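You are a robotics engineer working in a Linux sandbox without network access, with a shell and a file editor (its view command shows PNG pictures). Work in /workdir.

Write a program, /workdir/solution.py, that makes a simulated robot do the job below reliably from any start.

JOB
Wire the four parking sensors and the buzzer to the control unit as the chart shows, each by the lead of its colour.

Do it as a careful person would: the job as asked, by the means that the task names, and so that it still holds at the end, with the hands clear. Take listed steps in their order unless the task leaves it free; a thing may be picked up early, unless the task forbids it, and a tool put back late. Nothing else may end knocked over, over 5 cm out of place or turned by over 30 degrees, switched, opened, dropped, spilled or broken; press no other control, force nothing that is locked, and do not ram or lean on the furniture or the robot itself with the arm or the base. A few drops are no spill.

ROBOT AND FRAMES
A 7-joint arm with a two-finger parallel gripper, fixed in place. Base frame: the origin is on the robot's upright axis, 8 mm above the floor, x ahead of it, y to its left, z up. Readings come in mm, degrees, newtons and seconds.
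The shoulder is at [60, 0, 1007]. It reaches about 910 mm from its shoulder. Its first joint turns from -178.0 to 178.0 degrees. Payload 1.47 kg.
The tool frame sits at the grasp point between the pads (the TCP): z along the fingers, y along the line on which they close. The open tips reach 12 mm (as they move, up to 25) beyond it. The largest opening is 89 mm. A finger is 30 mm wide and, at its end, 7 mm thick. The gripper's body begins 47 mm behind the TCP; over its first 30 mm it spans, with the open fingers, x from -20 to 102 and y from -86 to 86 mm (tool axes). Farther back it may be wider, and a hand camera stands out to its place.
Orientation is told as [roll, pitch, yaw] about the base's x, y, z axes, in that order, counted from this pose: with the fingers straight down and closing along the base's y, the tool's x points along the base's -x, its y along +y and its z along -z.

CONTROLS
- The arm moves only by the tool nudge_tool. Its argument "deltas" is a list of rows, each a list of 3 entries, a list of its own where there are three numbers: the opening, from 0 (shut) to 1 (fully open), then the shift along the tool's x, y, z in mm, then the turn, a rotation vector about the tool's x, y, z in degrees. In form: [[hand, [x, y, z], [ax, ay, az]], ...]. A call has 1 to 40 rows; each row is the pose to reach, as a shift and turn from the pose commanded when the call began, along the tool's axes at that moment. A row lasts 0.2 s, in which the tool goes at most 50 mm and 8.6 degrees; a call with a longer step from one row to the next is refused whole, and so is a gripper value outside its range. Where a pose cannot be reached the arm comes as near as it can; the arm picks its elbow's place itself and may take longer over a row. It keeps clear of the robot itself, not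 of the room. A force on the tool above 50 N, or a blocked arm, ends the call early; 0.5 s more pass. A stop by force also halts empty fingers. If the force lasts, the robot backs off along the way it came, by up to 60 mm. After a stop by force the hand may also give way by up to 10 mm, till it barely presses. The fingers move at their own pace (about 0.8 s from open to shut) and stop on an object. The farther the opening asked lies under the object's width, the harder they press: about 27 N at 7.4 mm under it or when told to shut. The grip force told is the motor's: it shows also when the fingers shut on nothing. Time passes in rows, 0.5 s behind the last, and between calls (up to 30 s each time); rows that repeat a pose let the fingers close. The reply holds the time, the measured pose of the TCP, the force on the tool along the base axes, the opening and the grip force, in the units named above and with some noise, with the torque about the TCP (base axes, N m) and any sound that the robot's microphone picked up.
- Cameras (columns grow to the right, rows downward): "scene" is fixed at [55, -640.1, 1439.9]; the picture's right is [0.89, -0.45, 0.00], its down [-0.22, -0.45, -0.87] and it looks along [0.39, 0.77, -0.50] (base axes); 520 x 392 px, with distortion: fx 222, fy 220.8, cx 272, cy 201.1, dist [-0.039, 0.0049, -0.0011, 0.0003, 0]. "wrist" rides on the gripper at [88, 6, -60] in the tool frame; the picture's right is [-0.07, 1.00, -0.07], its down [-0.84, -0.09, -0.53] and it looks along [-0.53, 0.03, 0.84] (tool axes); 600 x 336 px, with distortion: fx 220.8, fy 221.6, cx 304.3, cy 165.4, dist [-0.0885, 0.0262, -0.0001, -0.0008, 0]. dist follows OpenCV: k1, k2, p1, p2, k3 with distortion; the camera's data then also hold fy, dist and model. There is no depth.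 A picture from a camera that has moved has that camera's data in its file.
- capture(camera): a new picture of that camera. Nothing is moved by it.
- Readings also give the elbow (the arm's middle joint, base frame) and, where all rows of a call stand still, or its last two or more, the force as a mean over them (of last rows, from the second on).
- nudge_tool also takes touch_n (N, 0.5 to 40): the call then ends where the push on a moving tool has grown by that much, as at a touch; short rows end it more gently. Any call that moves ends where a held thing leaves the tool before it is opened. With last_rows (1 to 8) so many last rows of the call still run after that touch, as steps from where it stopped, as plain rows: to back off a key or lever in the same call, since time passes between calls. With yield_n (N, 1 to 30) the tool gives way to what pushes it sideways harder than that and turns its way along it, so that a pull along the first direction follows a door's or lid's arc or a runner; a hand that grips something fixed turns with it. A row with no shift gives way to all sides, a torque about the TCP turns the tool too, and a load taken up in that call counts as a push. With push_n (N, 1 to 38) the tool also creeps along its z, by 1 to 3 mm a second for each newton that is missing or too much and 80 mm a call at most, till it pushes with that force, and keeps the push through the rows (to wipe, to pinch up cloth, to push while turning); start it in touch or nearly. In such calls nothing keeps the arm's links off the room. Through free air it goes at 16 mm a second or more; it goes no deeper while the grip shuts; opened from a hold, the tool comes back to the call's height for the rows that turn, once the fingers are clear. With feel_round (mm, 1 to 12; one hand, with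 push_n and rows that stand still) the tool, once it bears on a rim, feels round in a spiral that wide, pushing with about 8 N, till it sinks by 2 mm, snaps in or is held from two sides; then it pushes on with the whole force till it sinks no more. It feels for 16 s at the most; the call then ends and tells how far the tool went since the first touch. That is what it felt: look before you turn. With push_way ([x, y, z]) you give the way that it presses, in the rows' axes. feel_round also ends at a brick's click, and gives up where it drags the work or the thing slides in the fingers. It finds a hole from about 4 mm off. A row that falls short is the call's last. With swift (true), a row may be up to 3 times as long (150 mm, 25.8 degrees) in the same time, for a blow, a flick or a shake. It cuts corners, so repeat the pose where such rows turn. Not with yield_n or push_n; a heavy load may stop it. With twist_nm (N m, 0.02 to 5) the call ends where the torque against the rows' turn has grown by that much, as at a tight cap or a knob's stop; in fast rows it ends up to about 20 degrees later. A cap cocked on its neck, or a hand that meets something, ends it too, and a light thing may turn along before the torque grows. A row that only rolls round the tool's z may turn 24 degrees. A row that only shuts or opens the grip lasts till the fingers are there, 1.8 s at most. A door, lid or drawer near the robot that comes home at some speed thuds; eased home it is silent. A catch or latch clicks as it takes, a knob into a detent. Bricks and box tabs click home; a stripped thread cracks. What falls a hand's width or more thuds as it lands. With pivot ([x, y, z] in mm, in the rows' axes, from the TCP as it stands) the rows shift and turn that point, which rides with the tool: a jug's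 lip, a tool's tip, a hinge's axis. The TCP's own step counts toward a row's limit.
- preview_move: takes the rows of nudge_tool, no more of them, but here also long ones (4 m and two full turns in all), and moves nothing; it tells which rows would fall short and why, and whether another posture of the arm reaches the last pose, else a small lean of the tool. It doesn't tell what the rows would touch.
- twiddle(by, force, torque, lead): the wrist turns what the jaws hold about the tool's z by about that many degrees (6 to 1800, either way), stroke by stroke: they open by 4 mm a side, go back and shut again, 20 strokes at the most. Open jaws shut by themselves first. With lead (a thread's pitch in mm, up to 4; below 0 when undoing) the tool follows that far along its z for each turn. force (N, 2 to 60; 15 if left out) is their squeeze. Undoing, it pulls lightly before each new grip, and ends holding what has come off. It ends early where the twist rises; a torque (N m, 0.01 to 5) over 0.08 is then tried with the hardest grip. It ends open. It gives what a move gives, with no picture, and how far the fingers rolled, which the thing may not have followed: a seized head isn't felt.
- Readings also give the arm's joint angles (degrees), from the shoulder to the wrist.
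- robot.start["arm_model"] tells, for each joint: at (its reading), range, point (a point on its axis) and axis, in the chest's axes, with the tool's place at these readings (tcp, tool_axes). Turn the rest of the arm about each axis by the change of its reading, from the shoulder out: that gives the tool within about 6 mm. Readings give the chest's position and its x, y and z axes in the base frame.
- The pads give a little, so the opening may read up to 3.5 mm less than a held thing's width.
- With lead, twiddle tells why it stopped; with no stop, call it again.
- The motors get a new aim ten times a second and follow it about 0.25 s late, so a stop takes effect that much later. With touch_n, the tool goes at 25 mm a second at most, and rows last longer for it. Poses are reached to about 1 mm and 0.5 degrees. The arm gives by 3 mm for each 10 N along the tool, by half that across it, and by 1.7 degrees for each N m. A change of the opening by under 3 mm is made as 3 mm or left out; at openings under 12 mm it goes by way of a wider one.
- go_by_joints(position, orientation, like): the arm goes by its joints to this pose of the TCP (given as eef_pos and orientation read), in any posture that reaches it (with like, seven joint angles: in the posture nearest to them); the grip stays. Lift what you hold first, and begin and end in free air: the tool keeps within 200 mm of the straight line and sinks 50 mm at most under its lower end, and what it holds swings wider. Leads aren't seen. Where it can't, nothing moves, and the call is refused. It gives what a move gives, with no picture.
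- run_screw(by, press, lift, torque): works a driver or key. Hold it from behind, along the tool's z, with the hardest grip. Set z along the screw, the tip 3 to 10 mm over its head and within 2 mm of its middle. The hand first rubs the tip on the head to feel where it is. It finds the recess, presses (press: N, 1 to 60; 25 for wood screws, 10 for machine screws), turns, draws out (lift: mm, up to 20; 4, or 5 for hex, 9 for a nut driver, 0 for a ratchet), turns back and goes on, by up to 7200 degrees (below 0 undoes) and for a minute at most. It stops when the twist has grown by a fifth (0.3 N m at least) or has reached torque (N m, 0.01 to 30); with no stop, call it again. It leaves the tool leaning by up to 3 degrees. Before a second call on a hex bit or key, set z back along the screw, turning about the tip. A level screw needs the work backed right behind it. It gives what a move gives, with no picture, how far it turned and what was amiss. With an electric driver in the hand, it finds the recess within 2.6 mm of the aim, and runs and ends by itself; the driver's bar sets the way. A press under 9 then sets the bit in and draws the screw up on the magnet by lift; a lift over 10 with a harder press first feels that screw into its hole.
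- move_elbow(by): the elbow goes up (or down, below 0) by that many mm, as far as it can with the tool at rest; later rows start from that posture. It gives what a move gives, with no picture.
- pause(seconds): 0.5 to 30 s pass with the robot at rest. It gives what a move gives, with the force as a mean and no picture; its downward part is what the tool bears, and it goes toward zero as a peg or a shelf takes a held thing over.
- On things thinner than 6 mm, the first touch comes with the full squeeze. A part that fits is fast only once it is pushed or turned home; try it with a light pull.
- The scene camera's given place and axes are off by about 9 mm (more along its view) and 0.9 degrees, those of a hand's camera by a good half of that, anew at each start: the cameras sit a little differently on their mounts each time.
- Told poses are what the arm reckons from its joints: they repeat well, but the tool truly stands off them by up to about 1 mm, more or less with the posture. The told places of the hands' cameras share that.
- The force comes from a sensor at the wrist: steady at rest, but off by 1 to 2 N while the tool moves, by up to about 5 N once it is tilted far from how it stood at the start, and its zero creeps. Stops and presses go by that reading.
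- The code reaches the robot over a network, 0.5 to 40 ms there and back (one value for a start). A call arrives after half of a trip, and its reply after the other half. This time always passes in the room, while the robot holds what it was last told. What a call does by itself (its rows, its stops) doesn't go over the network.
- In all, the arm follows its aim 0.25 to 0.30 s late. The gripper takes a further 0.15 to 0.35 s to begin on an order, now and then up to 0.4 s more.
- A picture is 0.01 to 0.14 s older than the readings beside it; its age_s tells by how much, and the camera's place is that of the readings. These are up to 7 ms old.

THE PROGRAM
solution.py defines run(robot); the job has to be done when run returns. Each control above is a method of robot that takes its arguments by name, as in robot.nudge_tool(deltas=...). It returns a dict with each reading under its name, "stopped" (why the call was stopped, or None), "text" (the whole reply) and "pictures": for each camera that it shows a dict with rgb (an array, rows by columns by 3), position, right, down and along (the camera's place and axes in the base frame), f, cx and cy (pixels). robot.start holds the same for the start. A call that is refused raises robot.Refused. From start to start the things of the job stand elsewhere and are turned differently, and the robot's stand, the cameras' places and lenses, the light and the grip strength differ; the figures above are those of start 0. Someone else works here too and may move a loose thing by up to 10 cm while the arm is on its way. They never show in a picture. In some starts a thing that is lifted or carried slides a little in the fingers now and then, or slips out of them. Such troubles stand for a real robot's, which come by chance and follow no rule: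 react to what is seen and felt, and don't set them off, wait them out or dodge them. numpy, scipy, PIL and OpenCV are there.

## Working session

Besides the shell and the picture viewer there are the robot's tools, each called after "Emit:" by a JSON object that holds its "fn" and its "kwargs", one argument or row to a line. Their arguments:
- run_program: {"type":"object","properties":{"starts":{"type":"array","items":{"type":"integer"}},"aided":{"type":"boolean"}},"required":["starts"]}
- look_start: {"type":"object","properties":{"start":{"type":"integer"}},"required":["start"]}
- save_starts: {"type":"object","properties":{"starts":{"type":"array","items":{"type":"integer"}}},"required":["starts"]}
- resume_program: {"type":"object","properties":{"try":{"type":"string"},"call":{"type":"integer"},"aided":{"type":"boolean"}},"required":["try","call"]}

Start 0 reads:
clock: 0.0
eef_pos: [259.9, 417.8, 1024.4]
orientation: [0.1, 0.1, -0.1]
wrist_force: [0.0, 0.0, 0.0]
torque: [0.0, 0.0, 0.0]
opening: 88.9
gripper_force: 0.1
joint angles: [64.0, -3.0, 0.4, 110.8, 0.2, 72.1, -115.7]
elbow: [75.9, 33.1, 1301.8]
chest position: [-0.1, -0.0, 1006.8]
chest axes: [[1.0, -0.0005, 0.0], [0.0005, 1.0, 0.0], [0.0, 0.0, 1.0]]
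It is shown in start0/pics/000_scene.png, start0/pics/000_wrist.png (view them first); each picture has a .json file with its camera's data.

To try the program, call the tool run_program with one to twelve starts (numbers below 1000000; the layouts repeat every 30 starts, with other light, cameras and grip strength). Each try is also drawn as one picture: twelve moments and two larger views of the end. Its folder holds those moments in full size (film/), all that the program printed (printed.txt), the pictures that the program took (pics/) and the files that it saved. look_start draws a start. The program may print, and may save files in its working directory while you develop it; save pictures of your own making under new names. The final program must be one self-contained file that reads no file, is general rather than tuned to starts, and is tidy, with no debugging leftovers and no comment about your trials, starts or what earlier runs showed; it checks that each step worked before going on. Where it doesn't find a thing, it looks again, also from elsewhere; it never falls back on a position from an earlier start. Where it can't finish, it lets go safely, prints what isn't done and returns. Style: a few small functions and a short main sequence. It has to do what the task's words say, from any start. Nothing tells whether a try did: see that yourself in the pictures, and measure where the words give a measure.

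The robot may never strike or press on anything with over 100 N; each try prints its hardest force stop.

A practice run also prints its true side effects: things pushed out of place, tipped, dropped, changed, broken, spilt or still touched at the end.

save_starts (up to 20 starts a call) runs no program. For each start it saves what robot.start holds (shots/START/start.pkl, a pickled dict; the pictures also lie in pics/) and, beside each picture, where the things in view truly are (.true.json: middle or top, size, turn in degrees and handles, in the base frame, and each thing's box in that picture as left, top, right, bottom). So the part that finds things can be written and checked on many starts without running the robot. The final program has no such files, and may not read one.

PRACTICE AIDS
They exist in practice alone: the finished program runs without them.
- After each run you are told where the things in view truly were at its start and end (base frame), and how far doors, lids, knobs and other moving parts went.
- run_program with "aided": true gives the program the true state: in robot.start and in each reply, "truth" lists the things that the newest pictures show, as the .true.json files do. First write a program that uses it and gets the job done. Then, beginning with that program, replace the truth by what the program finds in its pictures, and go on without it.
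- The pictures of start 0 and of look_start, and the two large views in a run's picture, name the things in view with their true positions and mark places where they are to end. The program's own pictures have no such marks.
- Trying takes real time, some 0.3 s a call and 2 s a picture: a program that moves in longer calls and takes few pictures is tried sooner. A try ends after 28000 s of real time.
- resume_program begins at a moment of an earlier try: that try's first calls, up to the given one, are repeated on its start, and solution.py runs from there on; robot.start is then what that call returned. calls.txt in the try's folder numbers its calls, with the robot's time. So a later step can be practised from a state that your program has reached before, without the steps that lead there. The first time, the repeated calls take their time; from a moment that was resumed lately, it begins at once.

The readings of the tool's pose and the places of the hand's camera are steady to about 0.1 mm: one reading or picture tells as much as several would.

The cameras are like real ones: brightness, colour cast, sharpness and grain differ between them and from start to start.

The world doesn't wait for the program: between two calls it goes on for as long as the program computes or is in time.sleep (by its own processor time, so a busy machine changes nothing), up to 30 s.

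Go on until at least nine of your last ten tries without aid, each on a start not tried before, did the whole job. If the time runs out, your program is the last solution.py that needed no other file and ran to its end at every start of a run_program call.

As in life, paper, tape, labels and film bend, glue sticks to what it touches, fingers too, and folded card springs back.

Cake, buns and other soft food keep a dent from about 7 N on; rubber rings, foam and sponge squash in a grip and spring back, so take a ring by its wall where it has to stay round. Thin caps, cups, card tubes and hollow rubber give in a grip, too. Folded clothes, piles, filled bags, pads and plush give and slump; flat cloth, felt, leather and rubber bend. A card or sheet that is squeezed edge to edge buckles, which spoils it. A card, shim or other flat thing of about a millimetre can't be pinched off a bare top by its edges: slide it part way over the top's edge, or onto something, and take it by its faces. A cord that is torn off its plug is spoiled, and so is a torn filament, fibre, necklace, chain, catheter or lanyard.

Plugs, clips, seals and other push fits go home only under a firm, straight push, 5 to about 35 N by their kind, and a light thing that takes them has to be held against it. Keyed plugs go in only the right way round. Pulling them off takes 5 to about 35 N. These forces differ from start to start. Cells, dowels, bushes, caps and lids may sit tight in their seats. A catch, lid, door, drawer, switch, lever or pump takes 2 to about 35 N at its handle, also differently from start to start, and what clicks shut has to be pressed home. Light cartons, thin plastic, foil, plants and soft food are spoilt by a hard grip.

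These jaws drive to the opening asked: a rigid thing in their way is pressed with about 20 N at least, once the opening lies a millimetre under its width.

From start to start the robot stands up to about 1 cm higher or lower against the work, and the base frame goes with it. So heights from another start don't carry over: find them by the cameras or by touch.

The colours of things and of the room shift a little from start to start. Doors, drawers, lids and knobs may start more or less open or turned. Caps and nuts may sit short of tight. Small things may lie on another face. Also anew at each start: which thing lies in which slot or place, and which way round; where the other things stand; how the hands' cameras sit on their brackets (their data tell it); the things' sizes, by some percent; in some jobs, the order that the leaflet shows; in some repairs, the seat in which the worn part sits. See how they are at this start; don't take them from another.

```bash
cd /workdir; ls -laR . | head -50; cat start0/pics/*.json; nproc; free -g; python3 -c "import cv2, numpy, scipy; print(cv2.__version__, numpy.__version__, scipy.__version__)"
```

```text
.:
total 16
drwxr-xr-x  4 agent agent 4096 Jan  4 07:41 .
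drwxr-xr-x 22 root  root  4096 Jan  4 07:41 ..
drwxr-xr-x  2 agent agent 4096 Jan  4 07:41 pics
drwxr-xr-x  3 agent agent 4096 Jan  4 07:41 start0

./pics:
total 8
drwxr-xr-x 2 agent agent 4096 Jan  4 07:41 .
drwxr-xr-x 4 agent agent 4096 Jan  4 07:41 ..

./start0:
total 12
drwxr-xr-x 3 agent agent 4096 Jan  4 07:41 .
drwxr-xr-x 4 agent agent 4096 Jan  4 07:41 ..
drwxr-xr-x 2 agent agent 4096 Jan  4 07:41 pics

./start0/pics:
total 564
drwxr-xr-x 2 agent agent   4096 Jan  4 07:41 .
drwxr-xr-x 3 agent agent   4096 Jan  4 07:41 ..
-rw-r--r-- 1 agent agent    274 Jan  1  1970 000_scene.json
-rw-r--r-- 1 agent agent 284147 Jan  1  1970 000_scene.png
-rw-r--r-- 1 agent agent    275 Jan  1  1970 000_wrist.json
-rw-r--r-- 1 agent agent 274158 Jan  1  1970 000_wrist.png
{"position": [55.0, -640.1, 1439.9], "right": [0.8948, -0.4465, 0.0], "down": [-0.2237, -0.4482, -0.8655], "along": [0.3865, 0.7744, -0.5009], "f": 222.0, "cx": 272.0, "cy": 201.1, "fy": 220.8, "dist": [-0.039, 0.0049, -0.0011, 0.0003, 0], "model": "radial", "age_s": 0.026}{"position": [171.0, 423.2, 1085.1], "right": [0.0678, 0.9949, 0.0746], "down": [0.8429, -0.0971, 0.5293], "along": [0.5338, 0.027, -0.8451], "f": 220.8, "cx": 304.3, "cy": 165.4, "fy": 221.6, "dist": [-0.0885, 0.0262, -0.0001, -0.0008, 0], "model": "radial", "age_s": 0.031}2
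               total        used        free      shared  buff/cache   available
Mem:               3           0           3           0           0           3
Swap:              0           0           0
4.12.0 2.3.5 1.16.1
```

View /workdir/start0/pics/000_scene.png

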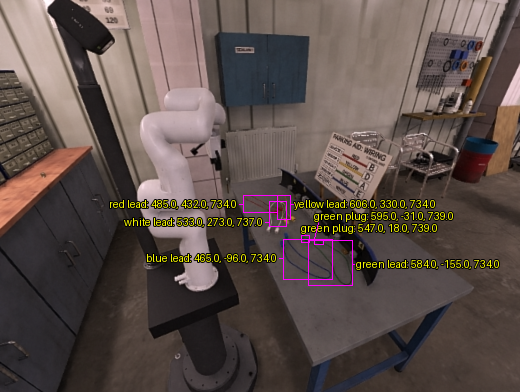

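View /workdir/start0/pics/000_wrist.png

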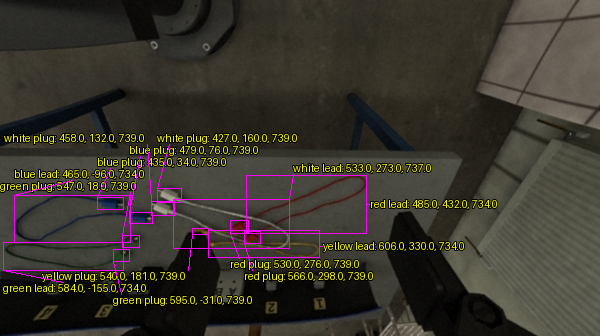

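Emit:
{"fn": "save_starts", "kwargs": {
  "starts": [0,1,2,3,4,5,6,7,8,9,10,11,12,13,14,15,16,17,18,19]
}}

```text
shots/0: start.pkl, pics/000_scene.true.json, pics/000_wrist.true.json
shots/1: start.pkl, pics/000_scene.true.json, pics/000_wrist.true.json
shots/2: start.pkl, pics/000_scene.true.json, pics/000_wrist.true.json
shots/3: start.pkl, pics/000_scene.true.json, pics/000_wrist.true.json
shots/4: start.pkl, pics/000_scene.true.json, pics/000_wrist.true.json
shots/5: start.pkl, pics/000_scene.true.json, pics/000_wrist.true.json
shots/6: start.pkl, pics/000_scene.true.json, pics/000_wrist.true.json
shots/7: start.pkl, pics/000_scene.true.json, pics/000_wrist.true.json
shots/8: start.pkl, pics/000_scene.true.json, pics/000_wrist.true.json
shots/9: start.pkl, pics/000_scene.true.json, pics/000_wrist.true.json
shots/10: start.pkl, pics/000_scene.true.json, pics/000_wrist.true.json
shots/11: start.pkl, pics/000_scene.true.json, pics/000_wrist.true.json
shots/12: start.pkl, pics/000_scene.true.json, pics/000_wrist.true.json
shots/13: start.pkl, pics/000_scene.true.json, pics/000_wrist.true.json
shots/14: start.pkl, pics/000_scene.true.json, pics/000_wrist.true.json
shots/15: start.pkl, pics/000_scene.true.json, pics/000_wrist.true.json
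shots/16: start.pkl, pics/000_scene.true.json, pics/000_wrist.true.json
shots/17: start.pkl, pics/000_scene.true.json, pics/000_wrist.true.json
shots/18: start.pkl, pics/000_scene.true.json, pics/000_wrist.true.json
shots/19: start.pkl, pics/000_scene.true.json, pics/000_wrist.true.json
```

```bash
cd /workdir; ls -la shots/0 shots/0/pics; cat shots/0/pics/000_scene.true.json; echo; cat shots/0/pics/000_wrist.true.json; echo; python3 -c "
import pickle
d=pickle.load(open('shots/0/start.pkl','rb'))
for k,v in d.items():
    if k=='pictures':
        for c,p in v.items():
            print(c,{a:(b if a!='rgb' else b.shape) for a,b in p.items()})
    else: print(k,repr(v))
"
```

```text
shots/0:
total 1204
drwxr-xr-x  3 agent agent    4096 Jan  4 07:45 .
drwxr-xr-x 22 agent agent    4096 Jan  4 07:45 ..
drwxr-xr-x  2 agent agent    4096 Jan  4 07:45 pics
-rw-r--r--  1 agent agent 1219215 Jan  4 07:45 start.pkl

shots/0/pics:
total 564
drwxr-xr-x 2 agent agent   4096 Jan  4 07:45 .
drwxr-xr-x 3 agent agent   4096 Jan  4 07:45 ..
-rw-r--r-- 1 agent agent    274 Jan  1  1970 000_scene.json
-rw-r--r-- 1 agent agent 279725 Jan  1  1970 000_scene.png
-rw-r--r-- 1 agent agent   2381 Jan  1  1970 000_scene.true.json
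-rw-r--r-- 1 agent agent    275 Jan  1  1970 000_wrist.json
-rw-r--r-- 1 agent agent 269053 Jan  1  1970 000_wrist.png
-rw-r--r-- 1 agent agent   2580 Jan  1  1970 000_wrist.true.json
{"time_s": 0.0, "things": [{"name": "red lead", "centre": [485.0, 432.0, 734.0], "corners": [[459.0, 549.0, 734.0], [429.0, 539.0, 734.0], [519.0, 295.0, 739.0], [555.0, 316.0, 739.0]], "top_z": 739.0, "box": [243, 195, 277, 212]}, {"name": "red plug", "centre": [530.0, 276.0, 739.0], "size": [15.0, 15.0, 46.0], "yaw": 125.0, "tilt": 90, "foot_top_z": [732.0, 747.0]}, {"name": "red plug", "centre": [566.0, 298.0, 739.0], "size": [15.0, 15.0, 46.0], "yaw": 156.0, "tilt": 90, "foot_top_z": [732.0, 747.0]}, {"name": "yellow lead", "centre": [606.0, 330.0, 734.0], "corners": [[635.0, 449.0, 734.0], [539.0, 202.0, 739.0], [581.0, 204.0, 739.0], [663.0, 435.0, 734.0]], "top_z": 739.0, "box": [277, 195, 290, 219]}, {"name": "yellow plug", "centre": [540.0, 181.0, 739.0], "size": [15.0, 15.0, 46.0], "yaw": 67.0, "tilt": 90, "foot_top_z": [732.0, 747.0]}, {"name": "green lead", "centre": [584.0, -155.0, 734.0], "corners": [[606.0, -49.0, 739.0], [554.0, -2.0, 739.0], [542.0, -269.0, 734.0], [577.0, -265.0, 734.0]], "top_z": 739.0, "box": [308, 240, 352, 285]}, {"name": "green plug", "centre": [547.0, 18.0, 739.0], "size": [15.0, 15.0, 46.0], "yaw": -90.0, "tilt": 90, "foot_top_z": [732.0, 747.0], "box": [301, 235, 309, 242]}, {"name": "green plug", "centre": [595.0, -31.0, 739.0], "size": [15.0, 15.0, 46.0], "yaw": -135.0, "tilt": 90, "foot_top_z": [732.0, 747.0], "box": [314, 239, 323, 244]}, {"name": "blue lead", "centre": [465.0, -96.0, 734.0], "corners": [[473.0, 55.0, 739.0], [428.0, 14.0, 739.0], [487.0, -208.0, 734.0], [522.0, -205.0, 734.0]], "top_z": 739.0, "box": [283, 239, 332, 279]}, {"name":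 "blue plug", "centre": [435.0, 34.0, 739.0], "size": [15.0, 15.0, 46.0], "yaw": -39.0, "tilt": 90, "foot_top_z": [732.0, 747.0]}, {"name": "blue plug", "centre": [479.0, 76.0, 739.0], "size": [15.0, 15.0, 46.0], "yaw": -60.0, "tilt": 90, "foot_top_z": [732.0, 747.0]}, {"name": "white lead", "centre": [533.0, 273.0, 737.0], "corners": [[574.0, 380.0, 738.0], [441.0, 176.0, 739.0], [472.0, 148.0, 739.0], [615.0, 352.0, 737.0]], "top_z": 740.0, "box": [269, 201, 286, 226]}, {"name": "white plug", "centre": [427.0, 160.0, 739.0], "size": [15.0, 15.0, 46.0], "yaw": -149.0, "tilt": 90, "foot_top_z": [732.0, 747.0]}, {"name": "white plug", "centre": [458.0, 132.0, 739.0], "size": [15.0, 15.0, 46.0], "yaw": 52.0, "tilt": 90, "foot_top_z": [732.0, 747.0]}]}
{"time_s": 0.0, "things": [{"name": "red lead", "centre": [485.0, 432.0, 734.0], "corners": [[459.0, 549.0, 734.0], [429.0, 539.0, 734.0], [519.0, 295.0, 739.0], [555.0, 316.0, 739.0]], "top_z": 739.0, "box": [246, 175, 366, 233]}, {"name": "red plug", "centre": [530.0, 276.0, 739.0], "size": [15.0, 15.0, 46.0], "yaw": 125.0, "tilt": 90, "foot_top_z": [732.0, 747.0], "box": [230, 220, 248, 233]}, {"name": "red plug", "centre": [566.0, 298.0, 739.0], "size": [15.0, 15.0, 46.0], "yaw": 156.0, "tilt": 90, "foot_top_z": [732.0, 747.0], "box": [244, 231, 260, 243]}, {"name": "yellow lead", "centre": [606.0, 330.0, 734.0], "corners": [[635.0, 449.0, 734.0], [539.0, 202.0, 739.0], [581.0, 204.0, 739.0], [663.0, 435.0, 734.0]], "top_z": 739.0, "box": [208, 230, 319, 257]}, {"name": "yellow plug", "centre": [540.0, 181.0, 739.0], "size": [15.0, 15.0, 46.0], "yaw": 67.0, "tilt": 90, "foot_top_z": [732.0, 747.0], "box": [192, 228, 208, 234]}, {"name": "green lead", "centre": [584.0, -155.0, 734.0], "corners": [[606.0, -49.0, 739.0], [554.0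, -2.0, 739.0], [542.0, -269.0, 734.0], [577.0, -265.0, 734.0]], "top_z": 739.0, "box": [3, 242, 123, 270]}, {"name": "green plug", "centre": [547.0, 18.0, 739.0], "size": [15.0, 15.0, 46.0], "yaw": -90.0, "tilt": 90, "foot_top_z": [732.0, 747.0], "box": [122, 235, 139, 247]}, {"name": "green plug", "centre": [595.0, -31.0, 739.0], "size": [15.0, 15.0, 46.0], "yaw": -135.0, "tilt": 90, "foot_top_z": [732.0, 747.0], "box": [113, 249, 129, 261]}, {"name": "blue lead", "centre": [465.0, -96.0, 734.0], "corners": [[473.0, 55.0, 739.0], [428.0, 14.0, 739.0], [487.0, -208.0, 734.0], [522.0, -205.0, 734.0]], "top_z": 739.0, "box": [14, 195, 130, 242]}, {"name": "blue plug", "centre": [435.0, 34.0, 739.0], "size": [15.0, 15.0, 46.0], "yaw": -39.0, "tilt": 90, "foot_top_z": [732.0, 747.0], "box": [97, 197, 123, 209]}, {"name": "blue plug", "centre": [479.0, 76.0, 739.0], "size": [15.0, 15.0, 46.0], "yaw": -60.0, "tilt": 90, "foot_top_z": [732.0, 747.0], "box": [129, 212, 152, 223]}, {"name": "white lead", "centre": [533.0, 273.0, 737.0], "corners": [[574.0, 380.0, 738.0], [441.0, 176.0, 739.0], [472.0, 148.0, 739.0], [615.0, 352.0, 737.0]], "top_z": 740.0, "box": [173, 199, 289, 248]}, {"name": "white plug", "centre": [427.0, 160.0, 739.0], "size": [15.0, 15.0, 46.0], "yaw": -149.0, "tilt": 90, "foot_top_z": [732.0, 747.0], "box": [157, 188, 181, 202]}, {"name": "white plug", "centre": [458.0, 132.0, 739.0], "size": [15.0, 15.0, 46.0], "yaw": 52.0, "tilt": 90, "foot_top_z": [732.0, 747.0], "box": [151, 201, 174, 215]}]}
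stopped None
text 'clock: 0.0\neef_pos: [259.9, 417.8, 1024.4]\norientation: [0.1, 0.1, -0.1]\nwrist_force: [0.0, 0.0, 0.0]\ntorque: [0.0, 0.0, 0.0]\nopening: 88.9\ngripper_force: 0.1\njoint angles: [64.0, -3.0, 0.4, 110.8, 0.2, 72.1, -115.7]\nelbow: [75.9, 33.1, 1301.8]\nchest position: [-0.1, -0.0, 1006.8]\nchest axes: [[1.0, -0.0005, 0.0], [0.0005, 1.0, 0.0], [0.0, 0.0, 1.0]]'
clock 0.0
eef_pos [259.9, 417.8, 1024.4]
orientation [0.1, 0.1, -0.1]
wrist_force [0.0, 0.0, 0.0]
torque [0.0, 0.0, 0.0]
opening 88.9
gripper_force 0.1
joint angles [64.0, -3.0, 0.4, 110.8, 0.2, 72.1, -115.7]
elbow [75.9, 33.1, 1301.8]
chest position [-0.1, -0.0, 1006.8]
chest axes [[1.0, -0.0005, 0.0], [0.0005, 1.0, 0.0], [0.0, 0.0, 1.0]]
scene {'position': array([  55. , -640.1, 1439.9]), 'right': array([ 0.8948, -0.4465,  0.    ]), 'down': array([-0.2237, -0.4482, -0.8655]), 'along': array([ 0.3865,  0.7744, -0.5009]), 'f': 222.0, 'cx': 272.0, 'cy': 201.1, 'fy': 220.8, 'dist': array([-0.039 ,  0.0049, -0.0011,  0.0003,  0.    ]), 'model': 'radial', 'age_s': 0.026, 'rgb': (392, 520, 3)}
wrist {'position': array([ 171. ,  423.2, 1085.1]), 'right': array([0.0678, 0.9949, 0.0746]), 'down': array([ 0.8429, -0.0971,  0.5293]), 'along': array([ 0.5338,  0.027 , -0.8451]), 'f': 220.8, 'cx': 304.3, 'cy': 165.4, 'fy': 221.6, 'dist': array([-0.0885,  0.0262, -0.0001, -0.0008,  0.    ]), 'model': 'radial', 'age_s': 0.031, 'rgb': (336, 600, 3)}
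arm_model {'at': [63.96, -3.02, 0.39, 110.84, 0.19, 72.1, -115.68], 'range': [[-175.0, 175.0], [-116.0, 118.0], [-175.0, 175.0], [-3.0, 181.0], [-175.0, 175.0], [-95.0, 178.0], [-175.0, 175.0]], 'point': [[60.0, 0.0, 0.0], [60.0, 0.0, 0.0], [53.2, -13.9, 292.6], [75.9, 33.4, 295.4], [227.3, 348.7, 264.3], [227.3, 348.7, 264.3], [260.1, 417.4, 167.4]], 'axis': [[0.0, 0.0, 1.0], [-0.8985, 0.439, 0.0], [-0.0231, -0.0473, 0.9986], [-0.9015, 0.4329, -0.0004], [0.4122, 0.8582, -0.306], [-0.901, 0.4338, 0.0027], [-0.0019, 0.0024, -1.0]], 'slides': [False, False, False, False, False, False, False], 'tcp': [259.8, 417.8, 17.6], 'tool_axes': [[-1.0, 0.0005, 0.0019], [0.0005, 1.0, 0.0024], [-0.0019, 0.0024, -1.0]]}
```

```bash
cd /workdir; mkdir -p v; python3 -c "
import cv2
a=cv2.imread('shots/0/pics/000_scene.png'); cv2.imwrite('v/a.png',cv2.resize(a[110:330,200:480],None,fx=5,fy=5,interpolation=cv2.INTER_CUBIC))
a=cv2.imread('shots/0/pics/000_wrist.png'); cv2.imwrite('v/b.png',cv2.resize(a,None,fx=2.5,fy=2.5,interpolation=cv2.INTER_CUBIC))
"; pip list 2>/dev/null
```

```text
(no output)
```

View /workdir/v/a.png

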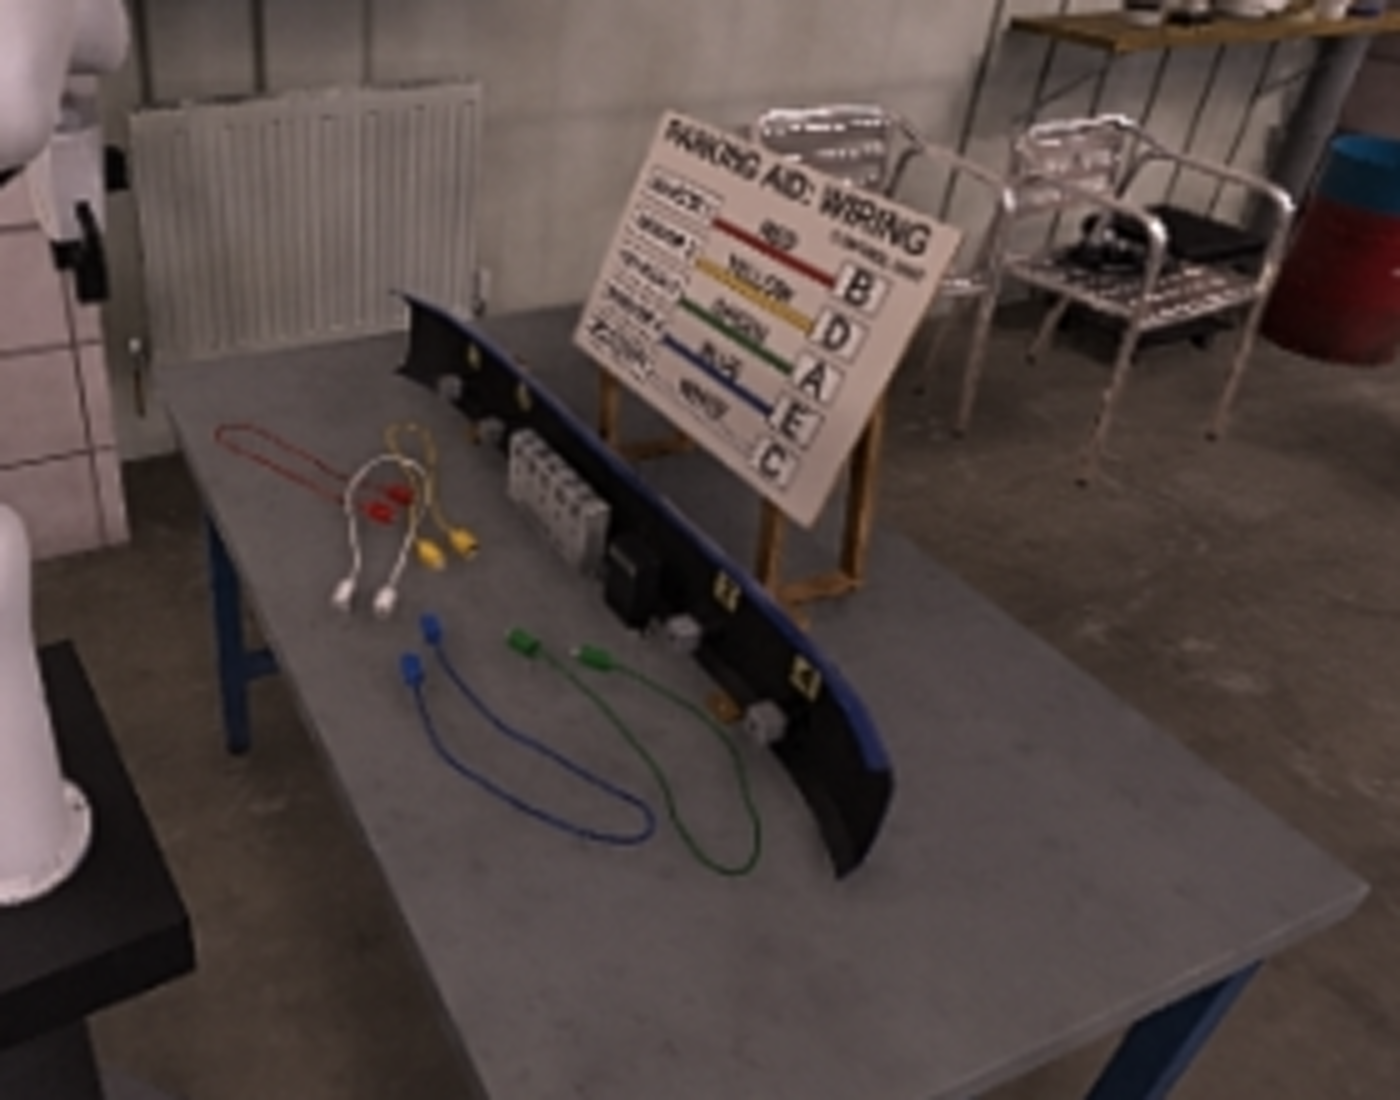

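View /workdir/v/b.png

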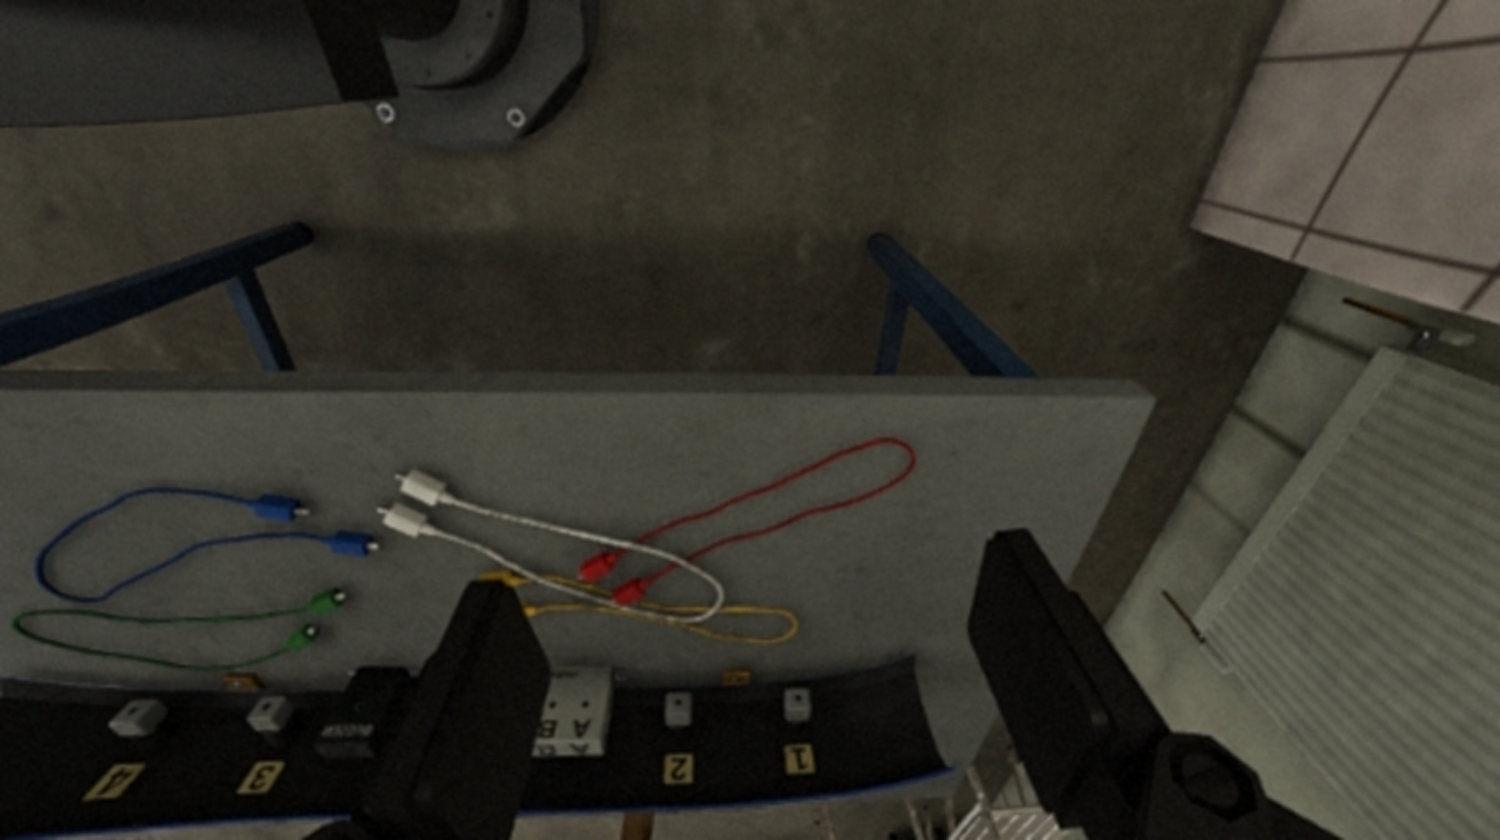

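```bash
cd /workdir; python3 -c "
import cv2,numpy as np
for k in range(0,18,6):
    ims=[]
    for s in range(k+1,k+7):
        a=cv2.imread(f'shots/{s}/pics/000_scene.png'); 
        a=cv2.resize(a,None,fx=1.25,fy=1.25,interpolation=cv2.INTER_CUBIC)
        cv2.putText(a,str(s),(10,30),0,1,(0,255,255),2)
        ims.append(a)
    cv2.imwrite(f'v/s{k}.png',np.vstack([np.hstack(ims[:3]),np.hstack(ims[3:])]))
"
python3 -c "
import pickle,json
for s in range(20):
    d=pickle.load(open(f'shots/{s}/start.pkl','rb'))
    p=d['pictures']
    print(s,d['eef_pos'],d['orientation'],d['joint angles'],d['chest position'],p['scene']['position'],p['scene']['f'],p['wrist']['f'],p['wrist']['position']-d['eef_pos'],p['wrist']['along'])
    t=json.load(open(f'shots/{s}/pics/000_scene.true.json'))
    print('   ',set((x['name'],tuple(x.get('size',[])),tuple(x.get('foot_top_z',[]))) for x in t['things'] if 'lead' not in x['name'] and ('plug' not in x['name'] or 'red' in x['name'])))
"; python3 -m pip list 2>/dev/null; which gcc g++ cc
```

```text
0 [259.9, 417.8, 1024.4] [0.1, 0.1, -0.1] [64.0, -3.0, 0.4, 110.8, 0.2, 72.1, -115.7] [-0.1, -0.0, 1006.8] [  55.  -640.1 1439.9] 222.0 220.8 [-88.9   5.4  60.7] [ 0.5338  0.027  -0.8451]
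    {('red plug', (15.0, 15.0, 46.0), (732.0, 747.0))}
1 [417.3, -333.6, 1061.0] [0.0, 0.0, 0.0] [-55.2, 1.8, 12.4, 99.4, -0.4, 78.8, 137.3] [0.0, 0.0, 1007.0] [  55.7 -648.7 1274. ] 190.9 231.0 [-87.1  -4.7  59.6] [ 0.4739 -0.0476 -0.8793]
    {('red plug', (15.0, 15.0, 46.0), (731.0, 746.0))}
2 [235.1, 287.7, 1081.8] [0.0, 0.0, 0.0] [58.7, -27.3, 0.0, 124.0, 0.0, 83.4, -121.3] [-0.0, 0.1, 1007.0] [ 400.  -488.8 1297.5] 292.8 240.2 [-89.8  -1.3  61.8] [ 0.5036  0.0275 -0.8634]
    {('red plug', (15.0, 15.0, 46.0), (749.0, 764.0))}
3 [460.6, -260.2, 1090.5] [-0.1, 0.0, -0.1] [-27.5, -0.1, -5.4, 96.7, -0.1, 83.2, 147.1] [0.1, -0.1, 1007.0] [ 406.4 -642.4 1278.1] 259.7 211.7 [-91.8   5.9  64.6] [ 0.4646  0.0165 -0.8853]
    {('red plug', (15.0, 15.0, 46.0), (730.0, 751.0)), ('red plug', (15.0, 15.0, 46.0), (732.0, 747.0))}
4 [422.5, 159.4, 1032.6] [0.1, 0.0, 0.1] [87.8, -29.5, -52.2, 121.6, -23.3, 78.5, -135.6] [0.1, 0.0, 1006.9] [ 399.6 -488.6 1290.7] 258.2 245.6 [-95.3  -0.9  61.6] [ 0.4577  0.0092 -0.8891]
    {('red plug', (15.0, 15.0, 46.0), (742.0, 757.0))}
5 [372.7, 119.4, 1090.1] [-0.1, 0.0, -0.1] [69.5, -35.7, -34.1, 121.9, -19.1, 89.0, -138.8] [0.1, -0.3, 1006.9] [  50.9  493.9 1446.5] 223.9 254.7 [-87.3  -3.   59.7] [ 0.5022 -0.0336 -0.8641]
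    {('red plug', (15.0, 15.0, 46.0), (743.0, 758.0)), ('red plug', (15.0, 15.0, 46.0), (743.0, 760.0))}
6 [472.9, -130.2, 1109.8] [-0.1, 0.0, 0.0] [-58.6, -10.6, 36.5, 102.5, 6.3, 86.1, 157.1] [0.2, -0.2, 1007.0] [ 224.2  489.7 1445.8] 277.4 249.2 [-86.4  -4.2  59.5] [ 0.502  -0.0598 -0.8628]
    {('red plug', (15.0, 15.0, 46.0), (738.0, 753.0))}
7 [446.0, -100.4, 1050.4] [0.0, 0.0, 0.0] [-33.1, -16.3, 16.1, 119.3, 4.6, 76.4, 161.2] [-0.1, -0.0, 1007.0] [  50.2  642.  1440.9] 242.5 237.9 [-90.4   4.1  63.9] [ 0.4603 -0.0113 -0.8877]
    {('red plug', (15.0, 15.0, 46.0), (736.0, 751.0))}
8 [516.8, -38.4, 1021.4] [-0.1, 0.0, 0.0] [93.0, -43.9, -73.6, 109.2, -41.8, 87.0, -152.2] [-0.1, 0.2, 1007.0] [  56.2  494.4 1446.3] 271.1 264.8 [-87.4   1.8  59.5] [ 0.4616 -0.0611 -0.885 ]
    {('red plug', (15.0, 15.0, 46.0), (741.0, 756.0))}
9 [372.6, 120.7, 1106.4] [0.0, 0.0, 0.0] [69.4, -34.8, -33.2, 119.0, -18.2, 91.2, -139.3] [0.1, 0.2, 1007.0] [ 227.7  640.4 1300.9] 204.2 265.6 [-87.4  -1.6  64.4] [ 0.5729 -0.0105 -0.8196]
    {('red plug', (15.0, 15.0, 46.0), (750.0, 765.0))}
10 [231.6, -325.9, 1054.0] [0.0, 0.0, 0.0] [-59.5, -21.5, -2.3, 123.9, -0.8, 77.6, 118.6] [0.1, -0.0, 1006.9] [  51.2  637.4 1295.6] 214.9 269.4 [-93.1   4.9  61.5] [ 0.5304 -0.0433 -0.8466]
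    {('red plug', (15.0, 15.0, 46.0), (743.0, 759.0)), ('red plug', (15.0, 15.0, 46.0), (743.0, 758.0))}
11 [373.4, 118.8, 1094.3] [-0.1, -0.1, 0.0] [69.4, -35.6, -33.8, 121.2, -19.1, 89.5, -139.0] [0.0, 0.2, 1007.0] [ 402.2  643.7 1439.8] 238.8 269.8 [-94.4   0.7  65.3] [ 0.4756 -0.0531 -0.8781]
    {('red plug', (15.0, 15.0, 46.0), (736.0, 751.0)), ('red plug', (15.0, 15.0, 46.0), (736.0, 752.0))}
12 [226.8, -388.2, 1020.2] [0.0, 0.0, 0.0] [-66.9, -10.7, 0.2, 119.6, 0.0, 71.1, 113.2] [0.0, -0.2, 1007.0] [ 226.6  490.1 1290.7] 256.0 237.6 [-90.   -0.6  58.5] [ 0.5772 -0.0538 -0.8149]
    {('red plug', (15.0, 15.0, 46.0), (741.0, 756.0))}
13 [246.8, -409.3, 1064.5] [0.1, -0.1, 0.0] [-65.1, -5.7, -0.4, 107.2, 0.1, 78.5, 114.5] [0.2, 0.3, 1007.1] [ 396.6 -643.7 1444.9] 278.3 210.9 [-87.6  -4.4  62.7] [ 0.4581 -0.0554 -0.8872]
    {('red plug', (15.0, 15.0, 46.0), (741.0, 757.0))}
14 [278.8, -274.6, 1067.8] [0.0, 0.0, 0.1] [-51.7, -24.8, 0.2, 124.4, 0.1, 80.4, 128.4] [0.1, -0.0, 1006.9] [ 221.8 -641.2 1286.8] 266.1 245.6 [-91.4   1.3  60.6] [ 0.5283  0.0688 -0.8462]
    {('red plug', (15.0, 15.0, 46.0), (741.0, 756.0)), ('red plug', (15.0, 15.0, 46.0), (741.0, 757.0))}
15 [388.5, -51.3, 1065.4] [0.0, 0.1, 0.0] [63.3, -50.9, -46.0, 124.9, -34.0, 94.8, -153.0] [-0.1, -0.1, 1007.0] [  59.2  643.  1440.1] 257.7 237.4 [-94.4   1.8  65.4] [ 0.4466  0.0276 -0.8943]
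    {('red plug', (15.0, 15.0, 46.0), (731.0, 746.0))}
16 [422.5, -326.6, 1052.9] [0.0, 0.0, 0.1] [-39.7, 1.6, -2.3, 100.9, 0.1, 77.5, 137.9] [0.1, -0.0, 1007.0] [ 223.4  638.4 1289.1] 212.2 251.5 [-94.9  -6.2  65.4] [ 0.4401 -0.0304 -0.8974]
    {('red plug', (15.0, 15.0, 46.0), (738.0, 754.0))}
17 [364.8, 221.4, 1078.0] [0.2, 0.0, 0.0] [49.4, -20.3, -11.1, 118.6, -3.8, 81.2, -140.4] [-0.1, 0.1, 1007.1] [ 222.1 -491.  1289.7] 208.4 274.1 [-93.1   2.8  60.1] [ 0.5495  0.0158 -0.8354]
    {('red plug', (15.0, 15.0, 46.0), (744.0, 760.0)), ('red plug', (15.0, 15.0, 46.0), (744.0, 759.0))}
18 [534.0, -3.9, 1035.3] [0.0, -0.1, 0.0] [-106.5, -52.9, 72.1, 102.8, 49.8, 95.9, 142.4] [-0.2, 0.1, 1007.0] [ 218.4  639.6 1288.2] 250.7 234.2 [-95.8   5.2  62.3] [ 0.4506  0.0222 -0.8924]
    {('red plug', (15.0, 15.0, 46.0), (741.0, 756.0))}
19 [297.9, 411.9, 1110.8] [-0.1, 0.0, -0.1] [59.5, 0.2, 0.5, 93.1, 0.0, 86.8, -119.9] [0.1, 0.2, 1007.0] [  59.   644.5 1291.2] 247.4 313.5 [-94.8   5.5  65.2] [ 0.4707 -0.0364 -0.8816]
    {('red plug', (15.0, 15.0, 46.0), (744.0, 759.0))}which: no gcc in (/usr/local/sbin:/usr/local/bin:/usr/sbin:/usr/bin:/sbin:/bin)
which: no g++ in (/usr/local/sbin:/usr/local/bin:/usr/sbin:/usr/bin:/sbin:/bin)
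which: no cc in (/usr/local/sbin:/usr/local/bin:/usr/sbin:/usr/bin:/sbin:/bin)
```

View /workdir/v/s0.png

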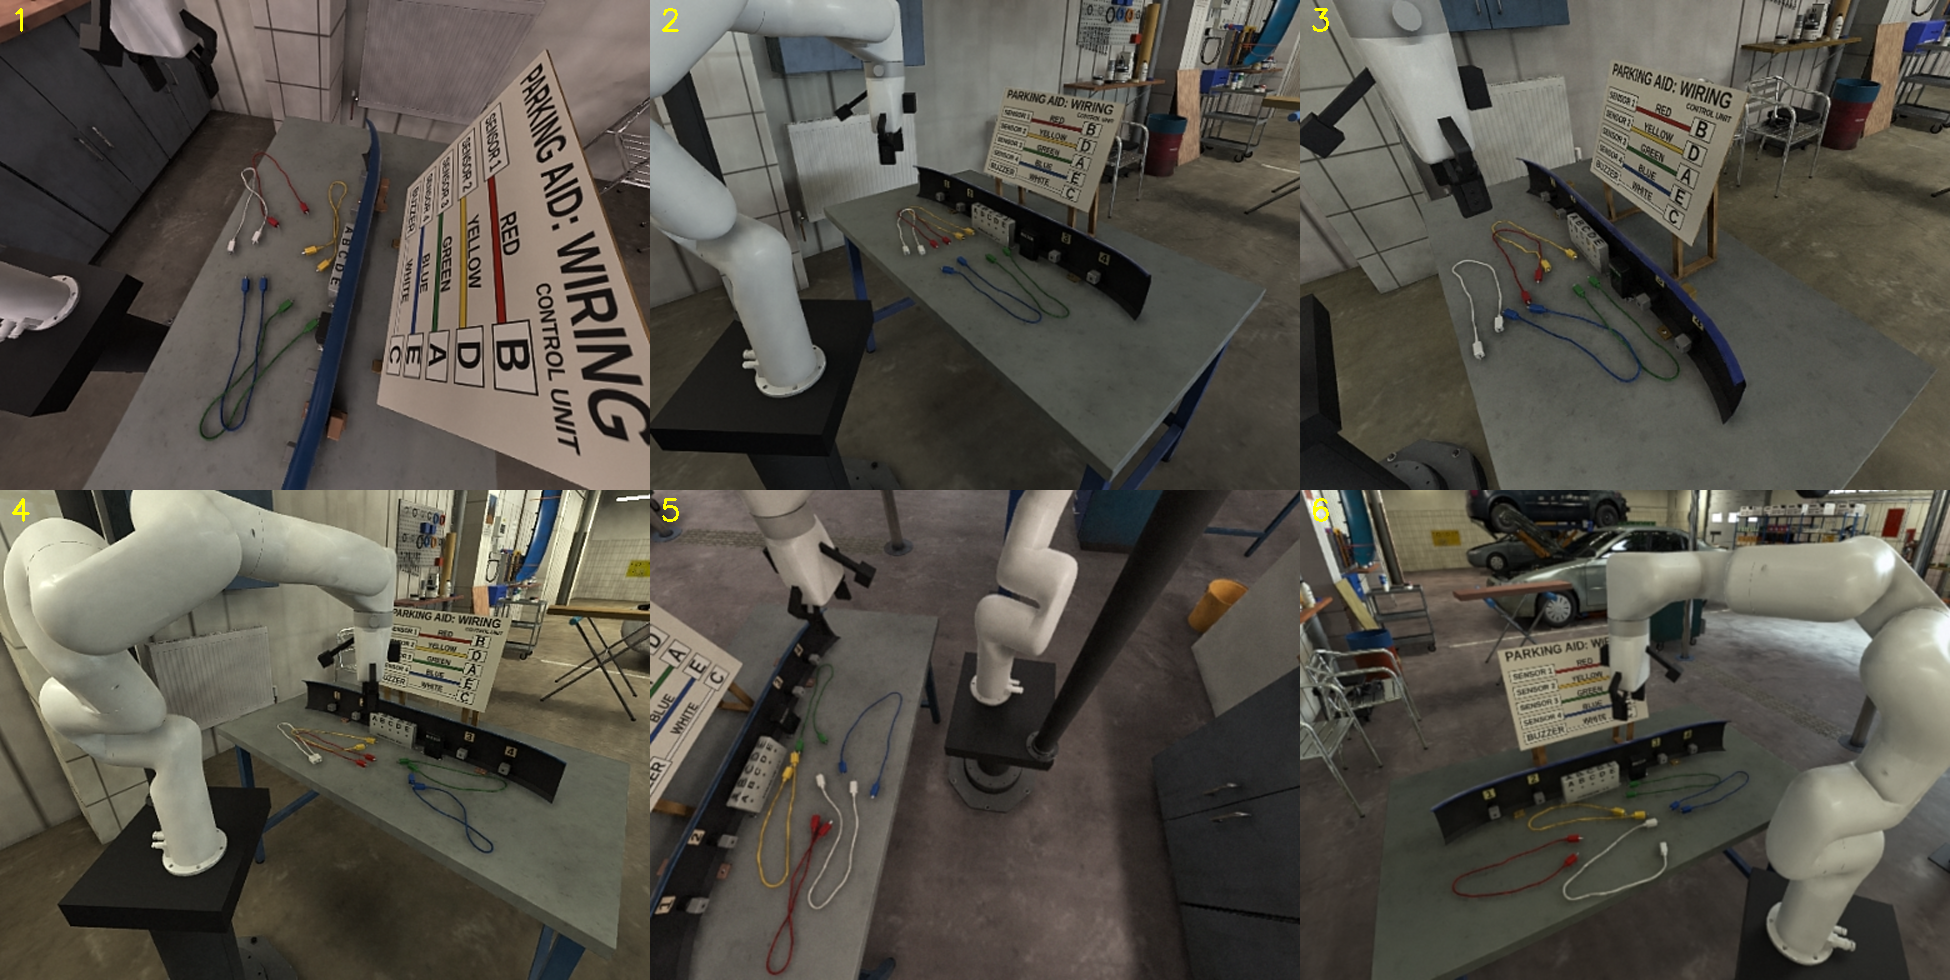

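Emit:
{"fn": "save_starts", "kwargs": {
  "starts": [20,21,22,23,24,25,26,27,28,29,30,31,32,33,34,35,36,37,38,39]
}}

```text
shots/20: start.pkl, pics/000_scene.true.json, pics/000_wrist.true.json
shots/21: start.pkl, pics/000_scene.true.json, pics/000_wrist.true.json
shots/22: start.pkl, pics/000_scene.true.json, pics/000_wrist.true.json
shots/23: start.pkl, pics/000_scene.true.json, pics/000_wrist.true.json
shots/24: start.pkl, pics/000_scene.true.json, pics/000_wrist.true.json
shots/25: start.pkl, pics/000_scene.true.json, pics/000_wrist.true.json
shots/26: start.pkl, pics/000_scene.true.json, pics/000_wrist.true.json
shots/27: start.pkl, pics/000_scene.true.json, pics/000_wrist.true.json
shots/28: start.pkl, pics/000_scene.true.json, pics/000_wrist.true.json
shots/29: start.pkl, pics/000_scene.true.json, pics/000_wrist.true.json
shots/30: start.pkl, pics/000_scene.true.json, pics/000_wrist.true.json
shots/31: start.pkl, pics/000_scene.true.json, pics/000_wrist.true.json
shots/32: start.pkl, pics/000_scene.true.json, pics/000_wrist.true.json
shots/33: start.pkl, pics/000_scene.true.json, pics/000_wrist.true.json
shots/34: start.pkl, pics/000_scene.true.json, pics/000_wrist.true.json
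shots/35: start.pkl, pics/000_scene.true.json, pics/000_wrist.true.json
shots/36: start.pkl, pics/000_scene.true.json, pics/000_wrist.true.json
shots/37: start.pkl, pics/000_scene.true.json, pics/000_wrist.true.json
shots/38: start.pkl, pics/000_scene.true.json, pics/000_wrist.true.json
shots/39: start.pkl, pics/000_scene.true.json, pics/000_wrist.true.json
```

View /workdir/v/s6.png

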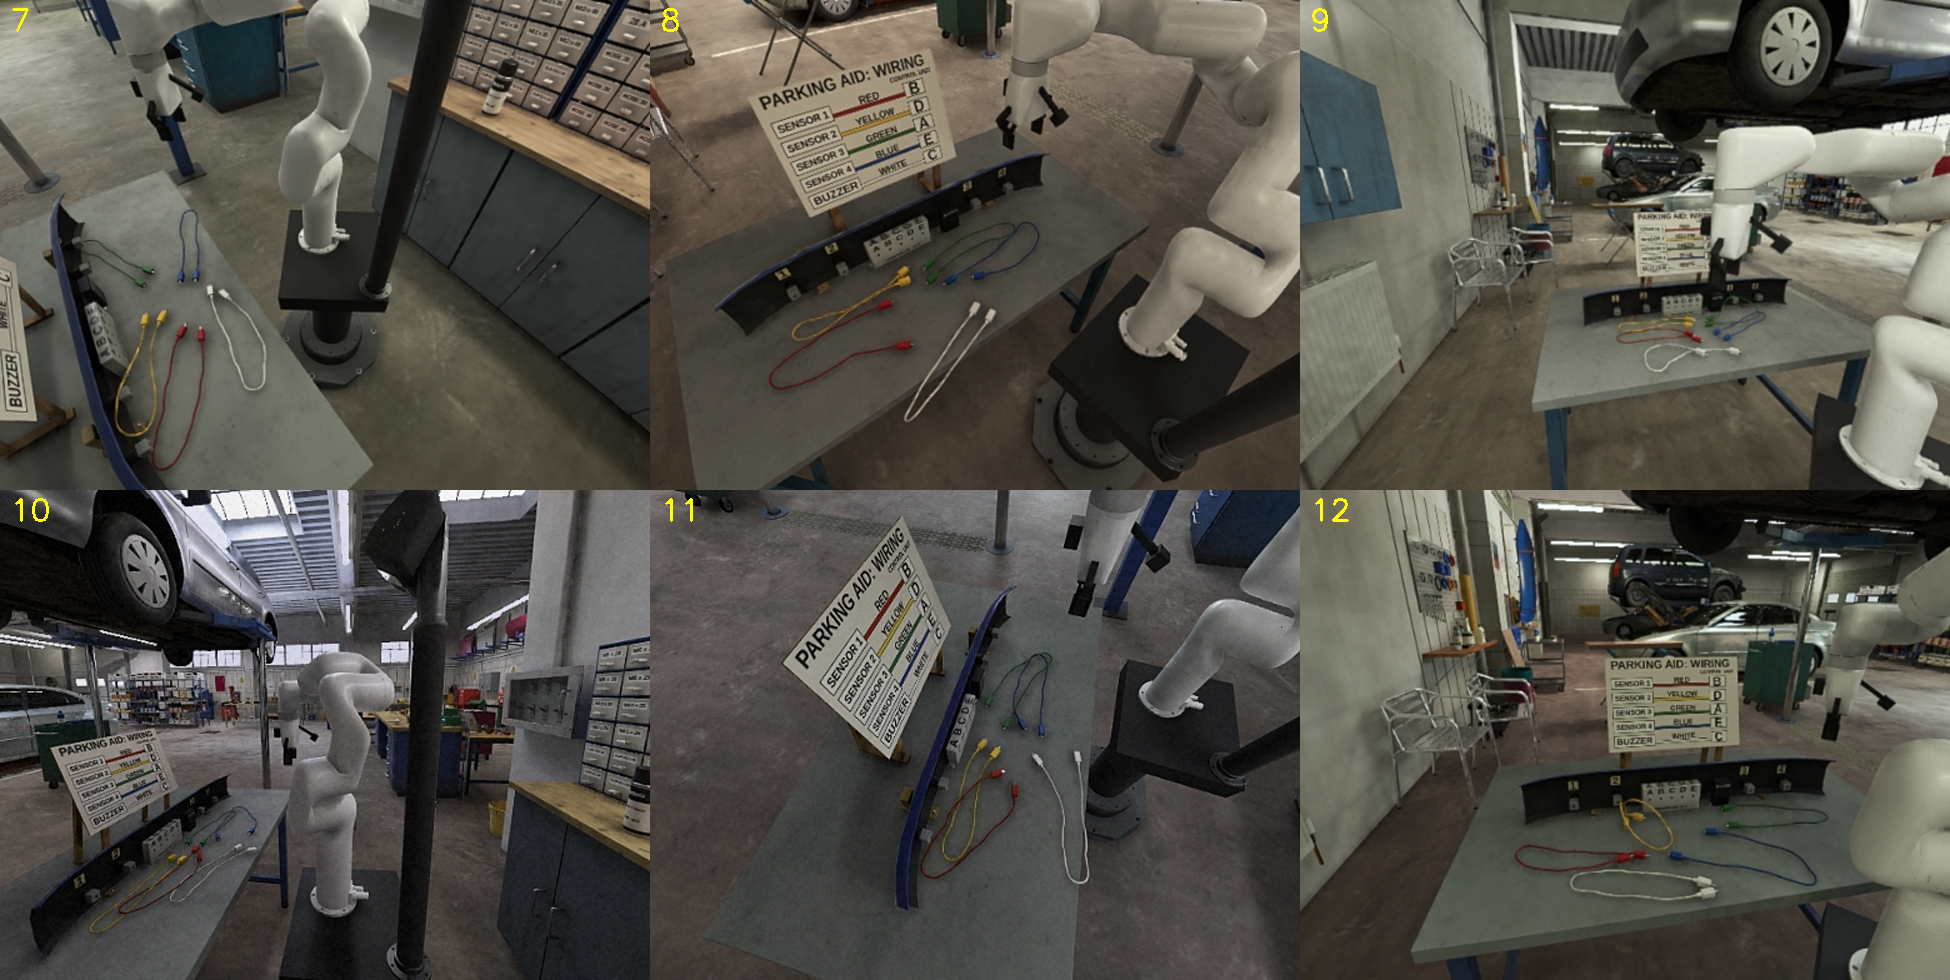

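```bash
cd /workdir; mkdir -p dev; cat > dev/base.py <<'EOF'
import pickle, time
import numpy as np, cv2
from scipy.spatial.transform import Rotation as Rot

DOWN = np.diag([-1.0, 1.0, -1.0])

def axes(roll=0.0, pitch=0.0, yaw=0.0):
    return Rot.from_euler('xyz', [roll, pitch, yaw], degrees=True).as_matrix() @ DOWN

class Arm:
    def __init__(self, robot):
        self.robot = robot
        self.last = robot.start
        self.hand = min(1.0, robot.start['opening'] / 89.0)
        self.sync()
        self.n = 0
    def sync(self):
        self.p = np.array(self.last['eef_pos'], float)
        self.R = axes(*self.last['orientation'])
    def rows(self, poses, hand):
        return [[float(hand), [float(v) for v in self.R.T @ (p - self.p)],
                 [float(v) for v in Rot.from_matrix(self.R.T @ R).as_rotvec(degrees=True)]] for p, R in poses]
    def move(self, p, R=None, hand=None, step=45.0, turn=8.0, hold=0, **kw):
        p = np.array(p, float)
        R = self.R if R is None else R
        if hand is not None: self.hand = hand
        rv = Rot.from_matrix(R @ self.R.T).as_rotvec(degrees=True)
        n = int(max(1, np.ceil(np.linalg.norm(p - self.p) / step), np.ceil(np.linalg.norm(rv) / turn)))
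        poses = [(self.p + (p - self.p) * k / n, Rot.from_rotvec(rv * k / n, degrees=True).as_matrix() @ self.R) for k in range(1, n + 1)]
        poses += [poses[-1]] * hold
        for i in range(0, len(poses), 40):
            part = poses[i:i + 40]
            self.last = self.robot.nudge_tool(deltas=self.rows(part, self.hand), **kw)
            self.p, self.R = part[-1]
            if self.last['stopped']:
                print('STOP', self.last['stopped'])
                self.sync()
                break
        return self.last
    def show(self, tag=''):
        r = self.last
        print(tag, r['clock'], r['eef_pos'], r['orientation'], 'F', r['wrist_force'], 'T', r['torque'], 'open', r['opening'], r['gripper_force'], r['joint angles'], r['stopped'])
    def snap(self, cam='wrist', tag=None):
        r = self.robot.capture(camera=cam)
        self.n += 1
        pickle.dump(r, open(f'snap_{self.n:03d}_{tag or cam}.pkl', 'wb'))
        return r
EOF
cat dev/base.py > solution.py; cat >> solution.py <<'EOF'

def run(robot):
    a = Arm(robot)
    print([m for m in dir(robot) if not m.startswith('_')])
    a.move([430, 130, 1030], axes()); a.show(); print(a.last['text']); print(a.last.keys(), a.last['pictures'].keys())
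    r = a.snap(); print(r['text']); print(r.keys()); print(r.get('truth'))
    a.move([520, 130, 1000], axes(0, -50, 0)); a.show(); r = a.snap(); print(r.get('truth'))
    a.move([560, 130, 880], axes(0, -20, 0)); a.show(); r = a.snap(); a.snap('scene')
    a.move([600, 130, 830], axes(0, -20, 0)); a.show(); r = a.snap(); a.snap('scene')
    a.move([600, -30, 830], axes(0, -20, 0)); a.show(); r = a.snap()
    a.move([600, -150, 830], axes(0, -20, 0)); a.show(); r = a.snap(); a.snap('scene')
    a.move([600, 400, 830], axes(0, -20, 0)); a.show(); r = a.snap()
    a.move([547, 18, 830], axes(0, 0, 0)); a.show(); r = a.snap()
    a.move([547, 18, 780], axes(0, 0, 90)); a.show(); r = a.snap(); a.snap('scene')
    a.move([458, 132, 780], axes(0, 0, -90)); a.show(); r = a.snap(); a.snap('scene')
    a.move([458, 132, 900], axes(0, 0, -90), hand=0); a.show(); r = a.snap(); a.snap('scene')
EOF
```

```text
(no output)
```

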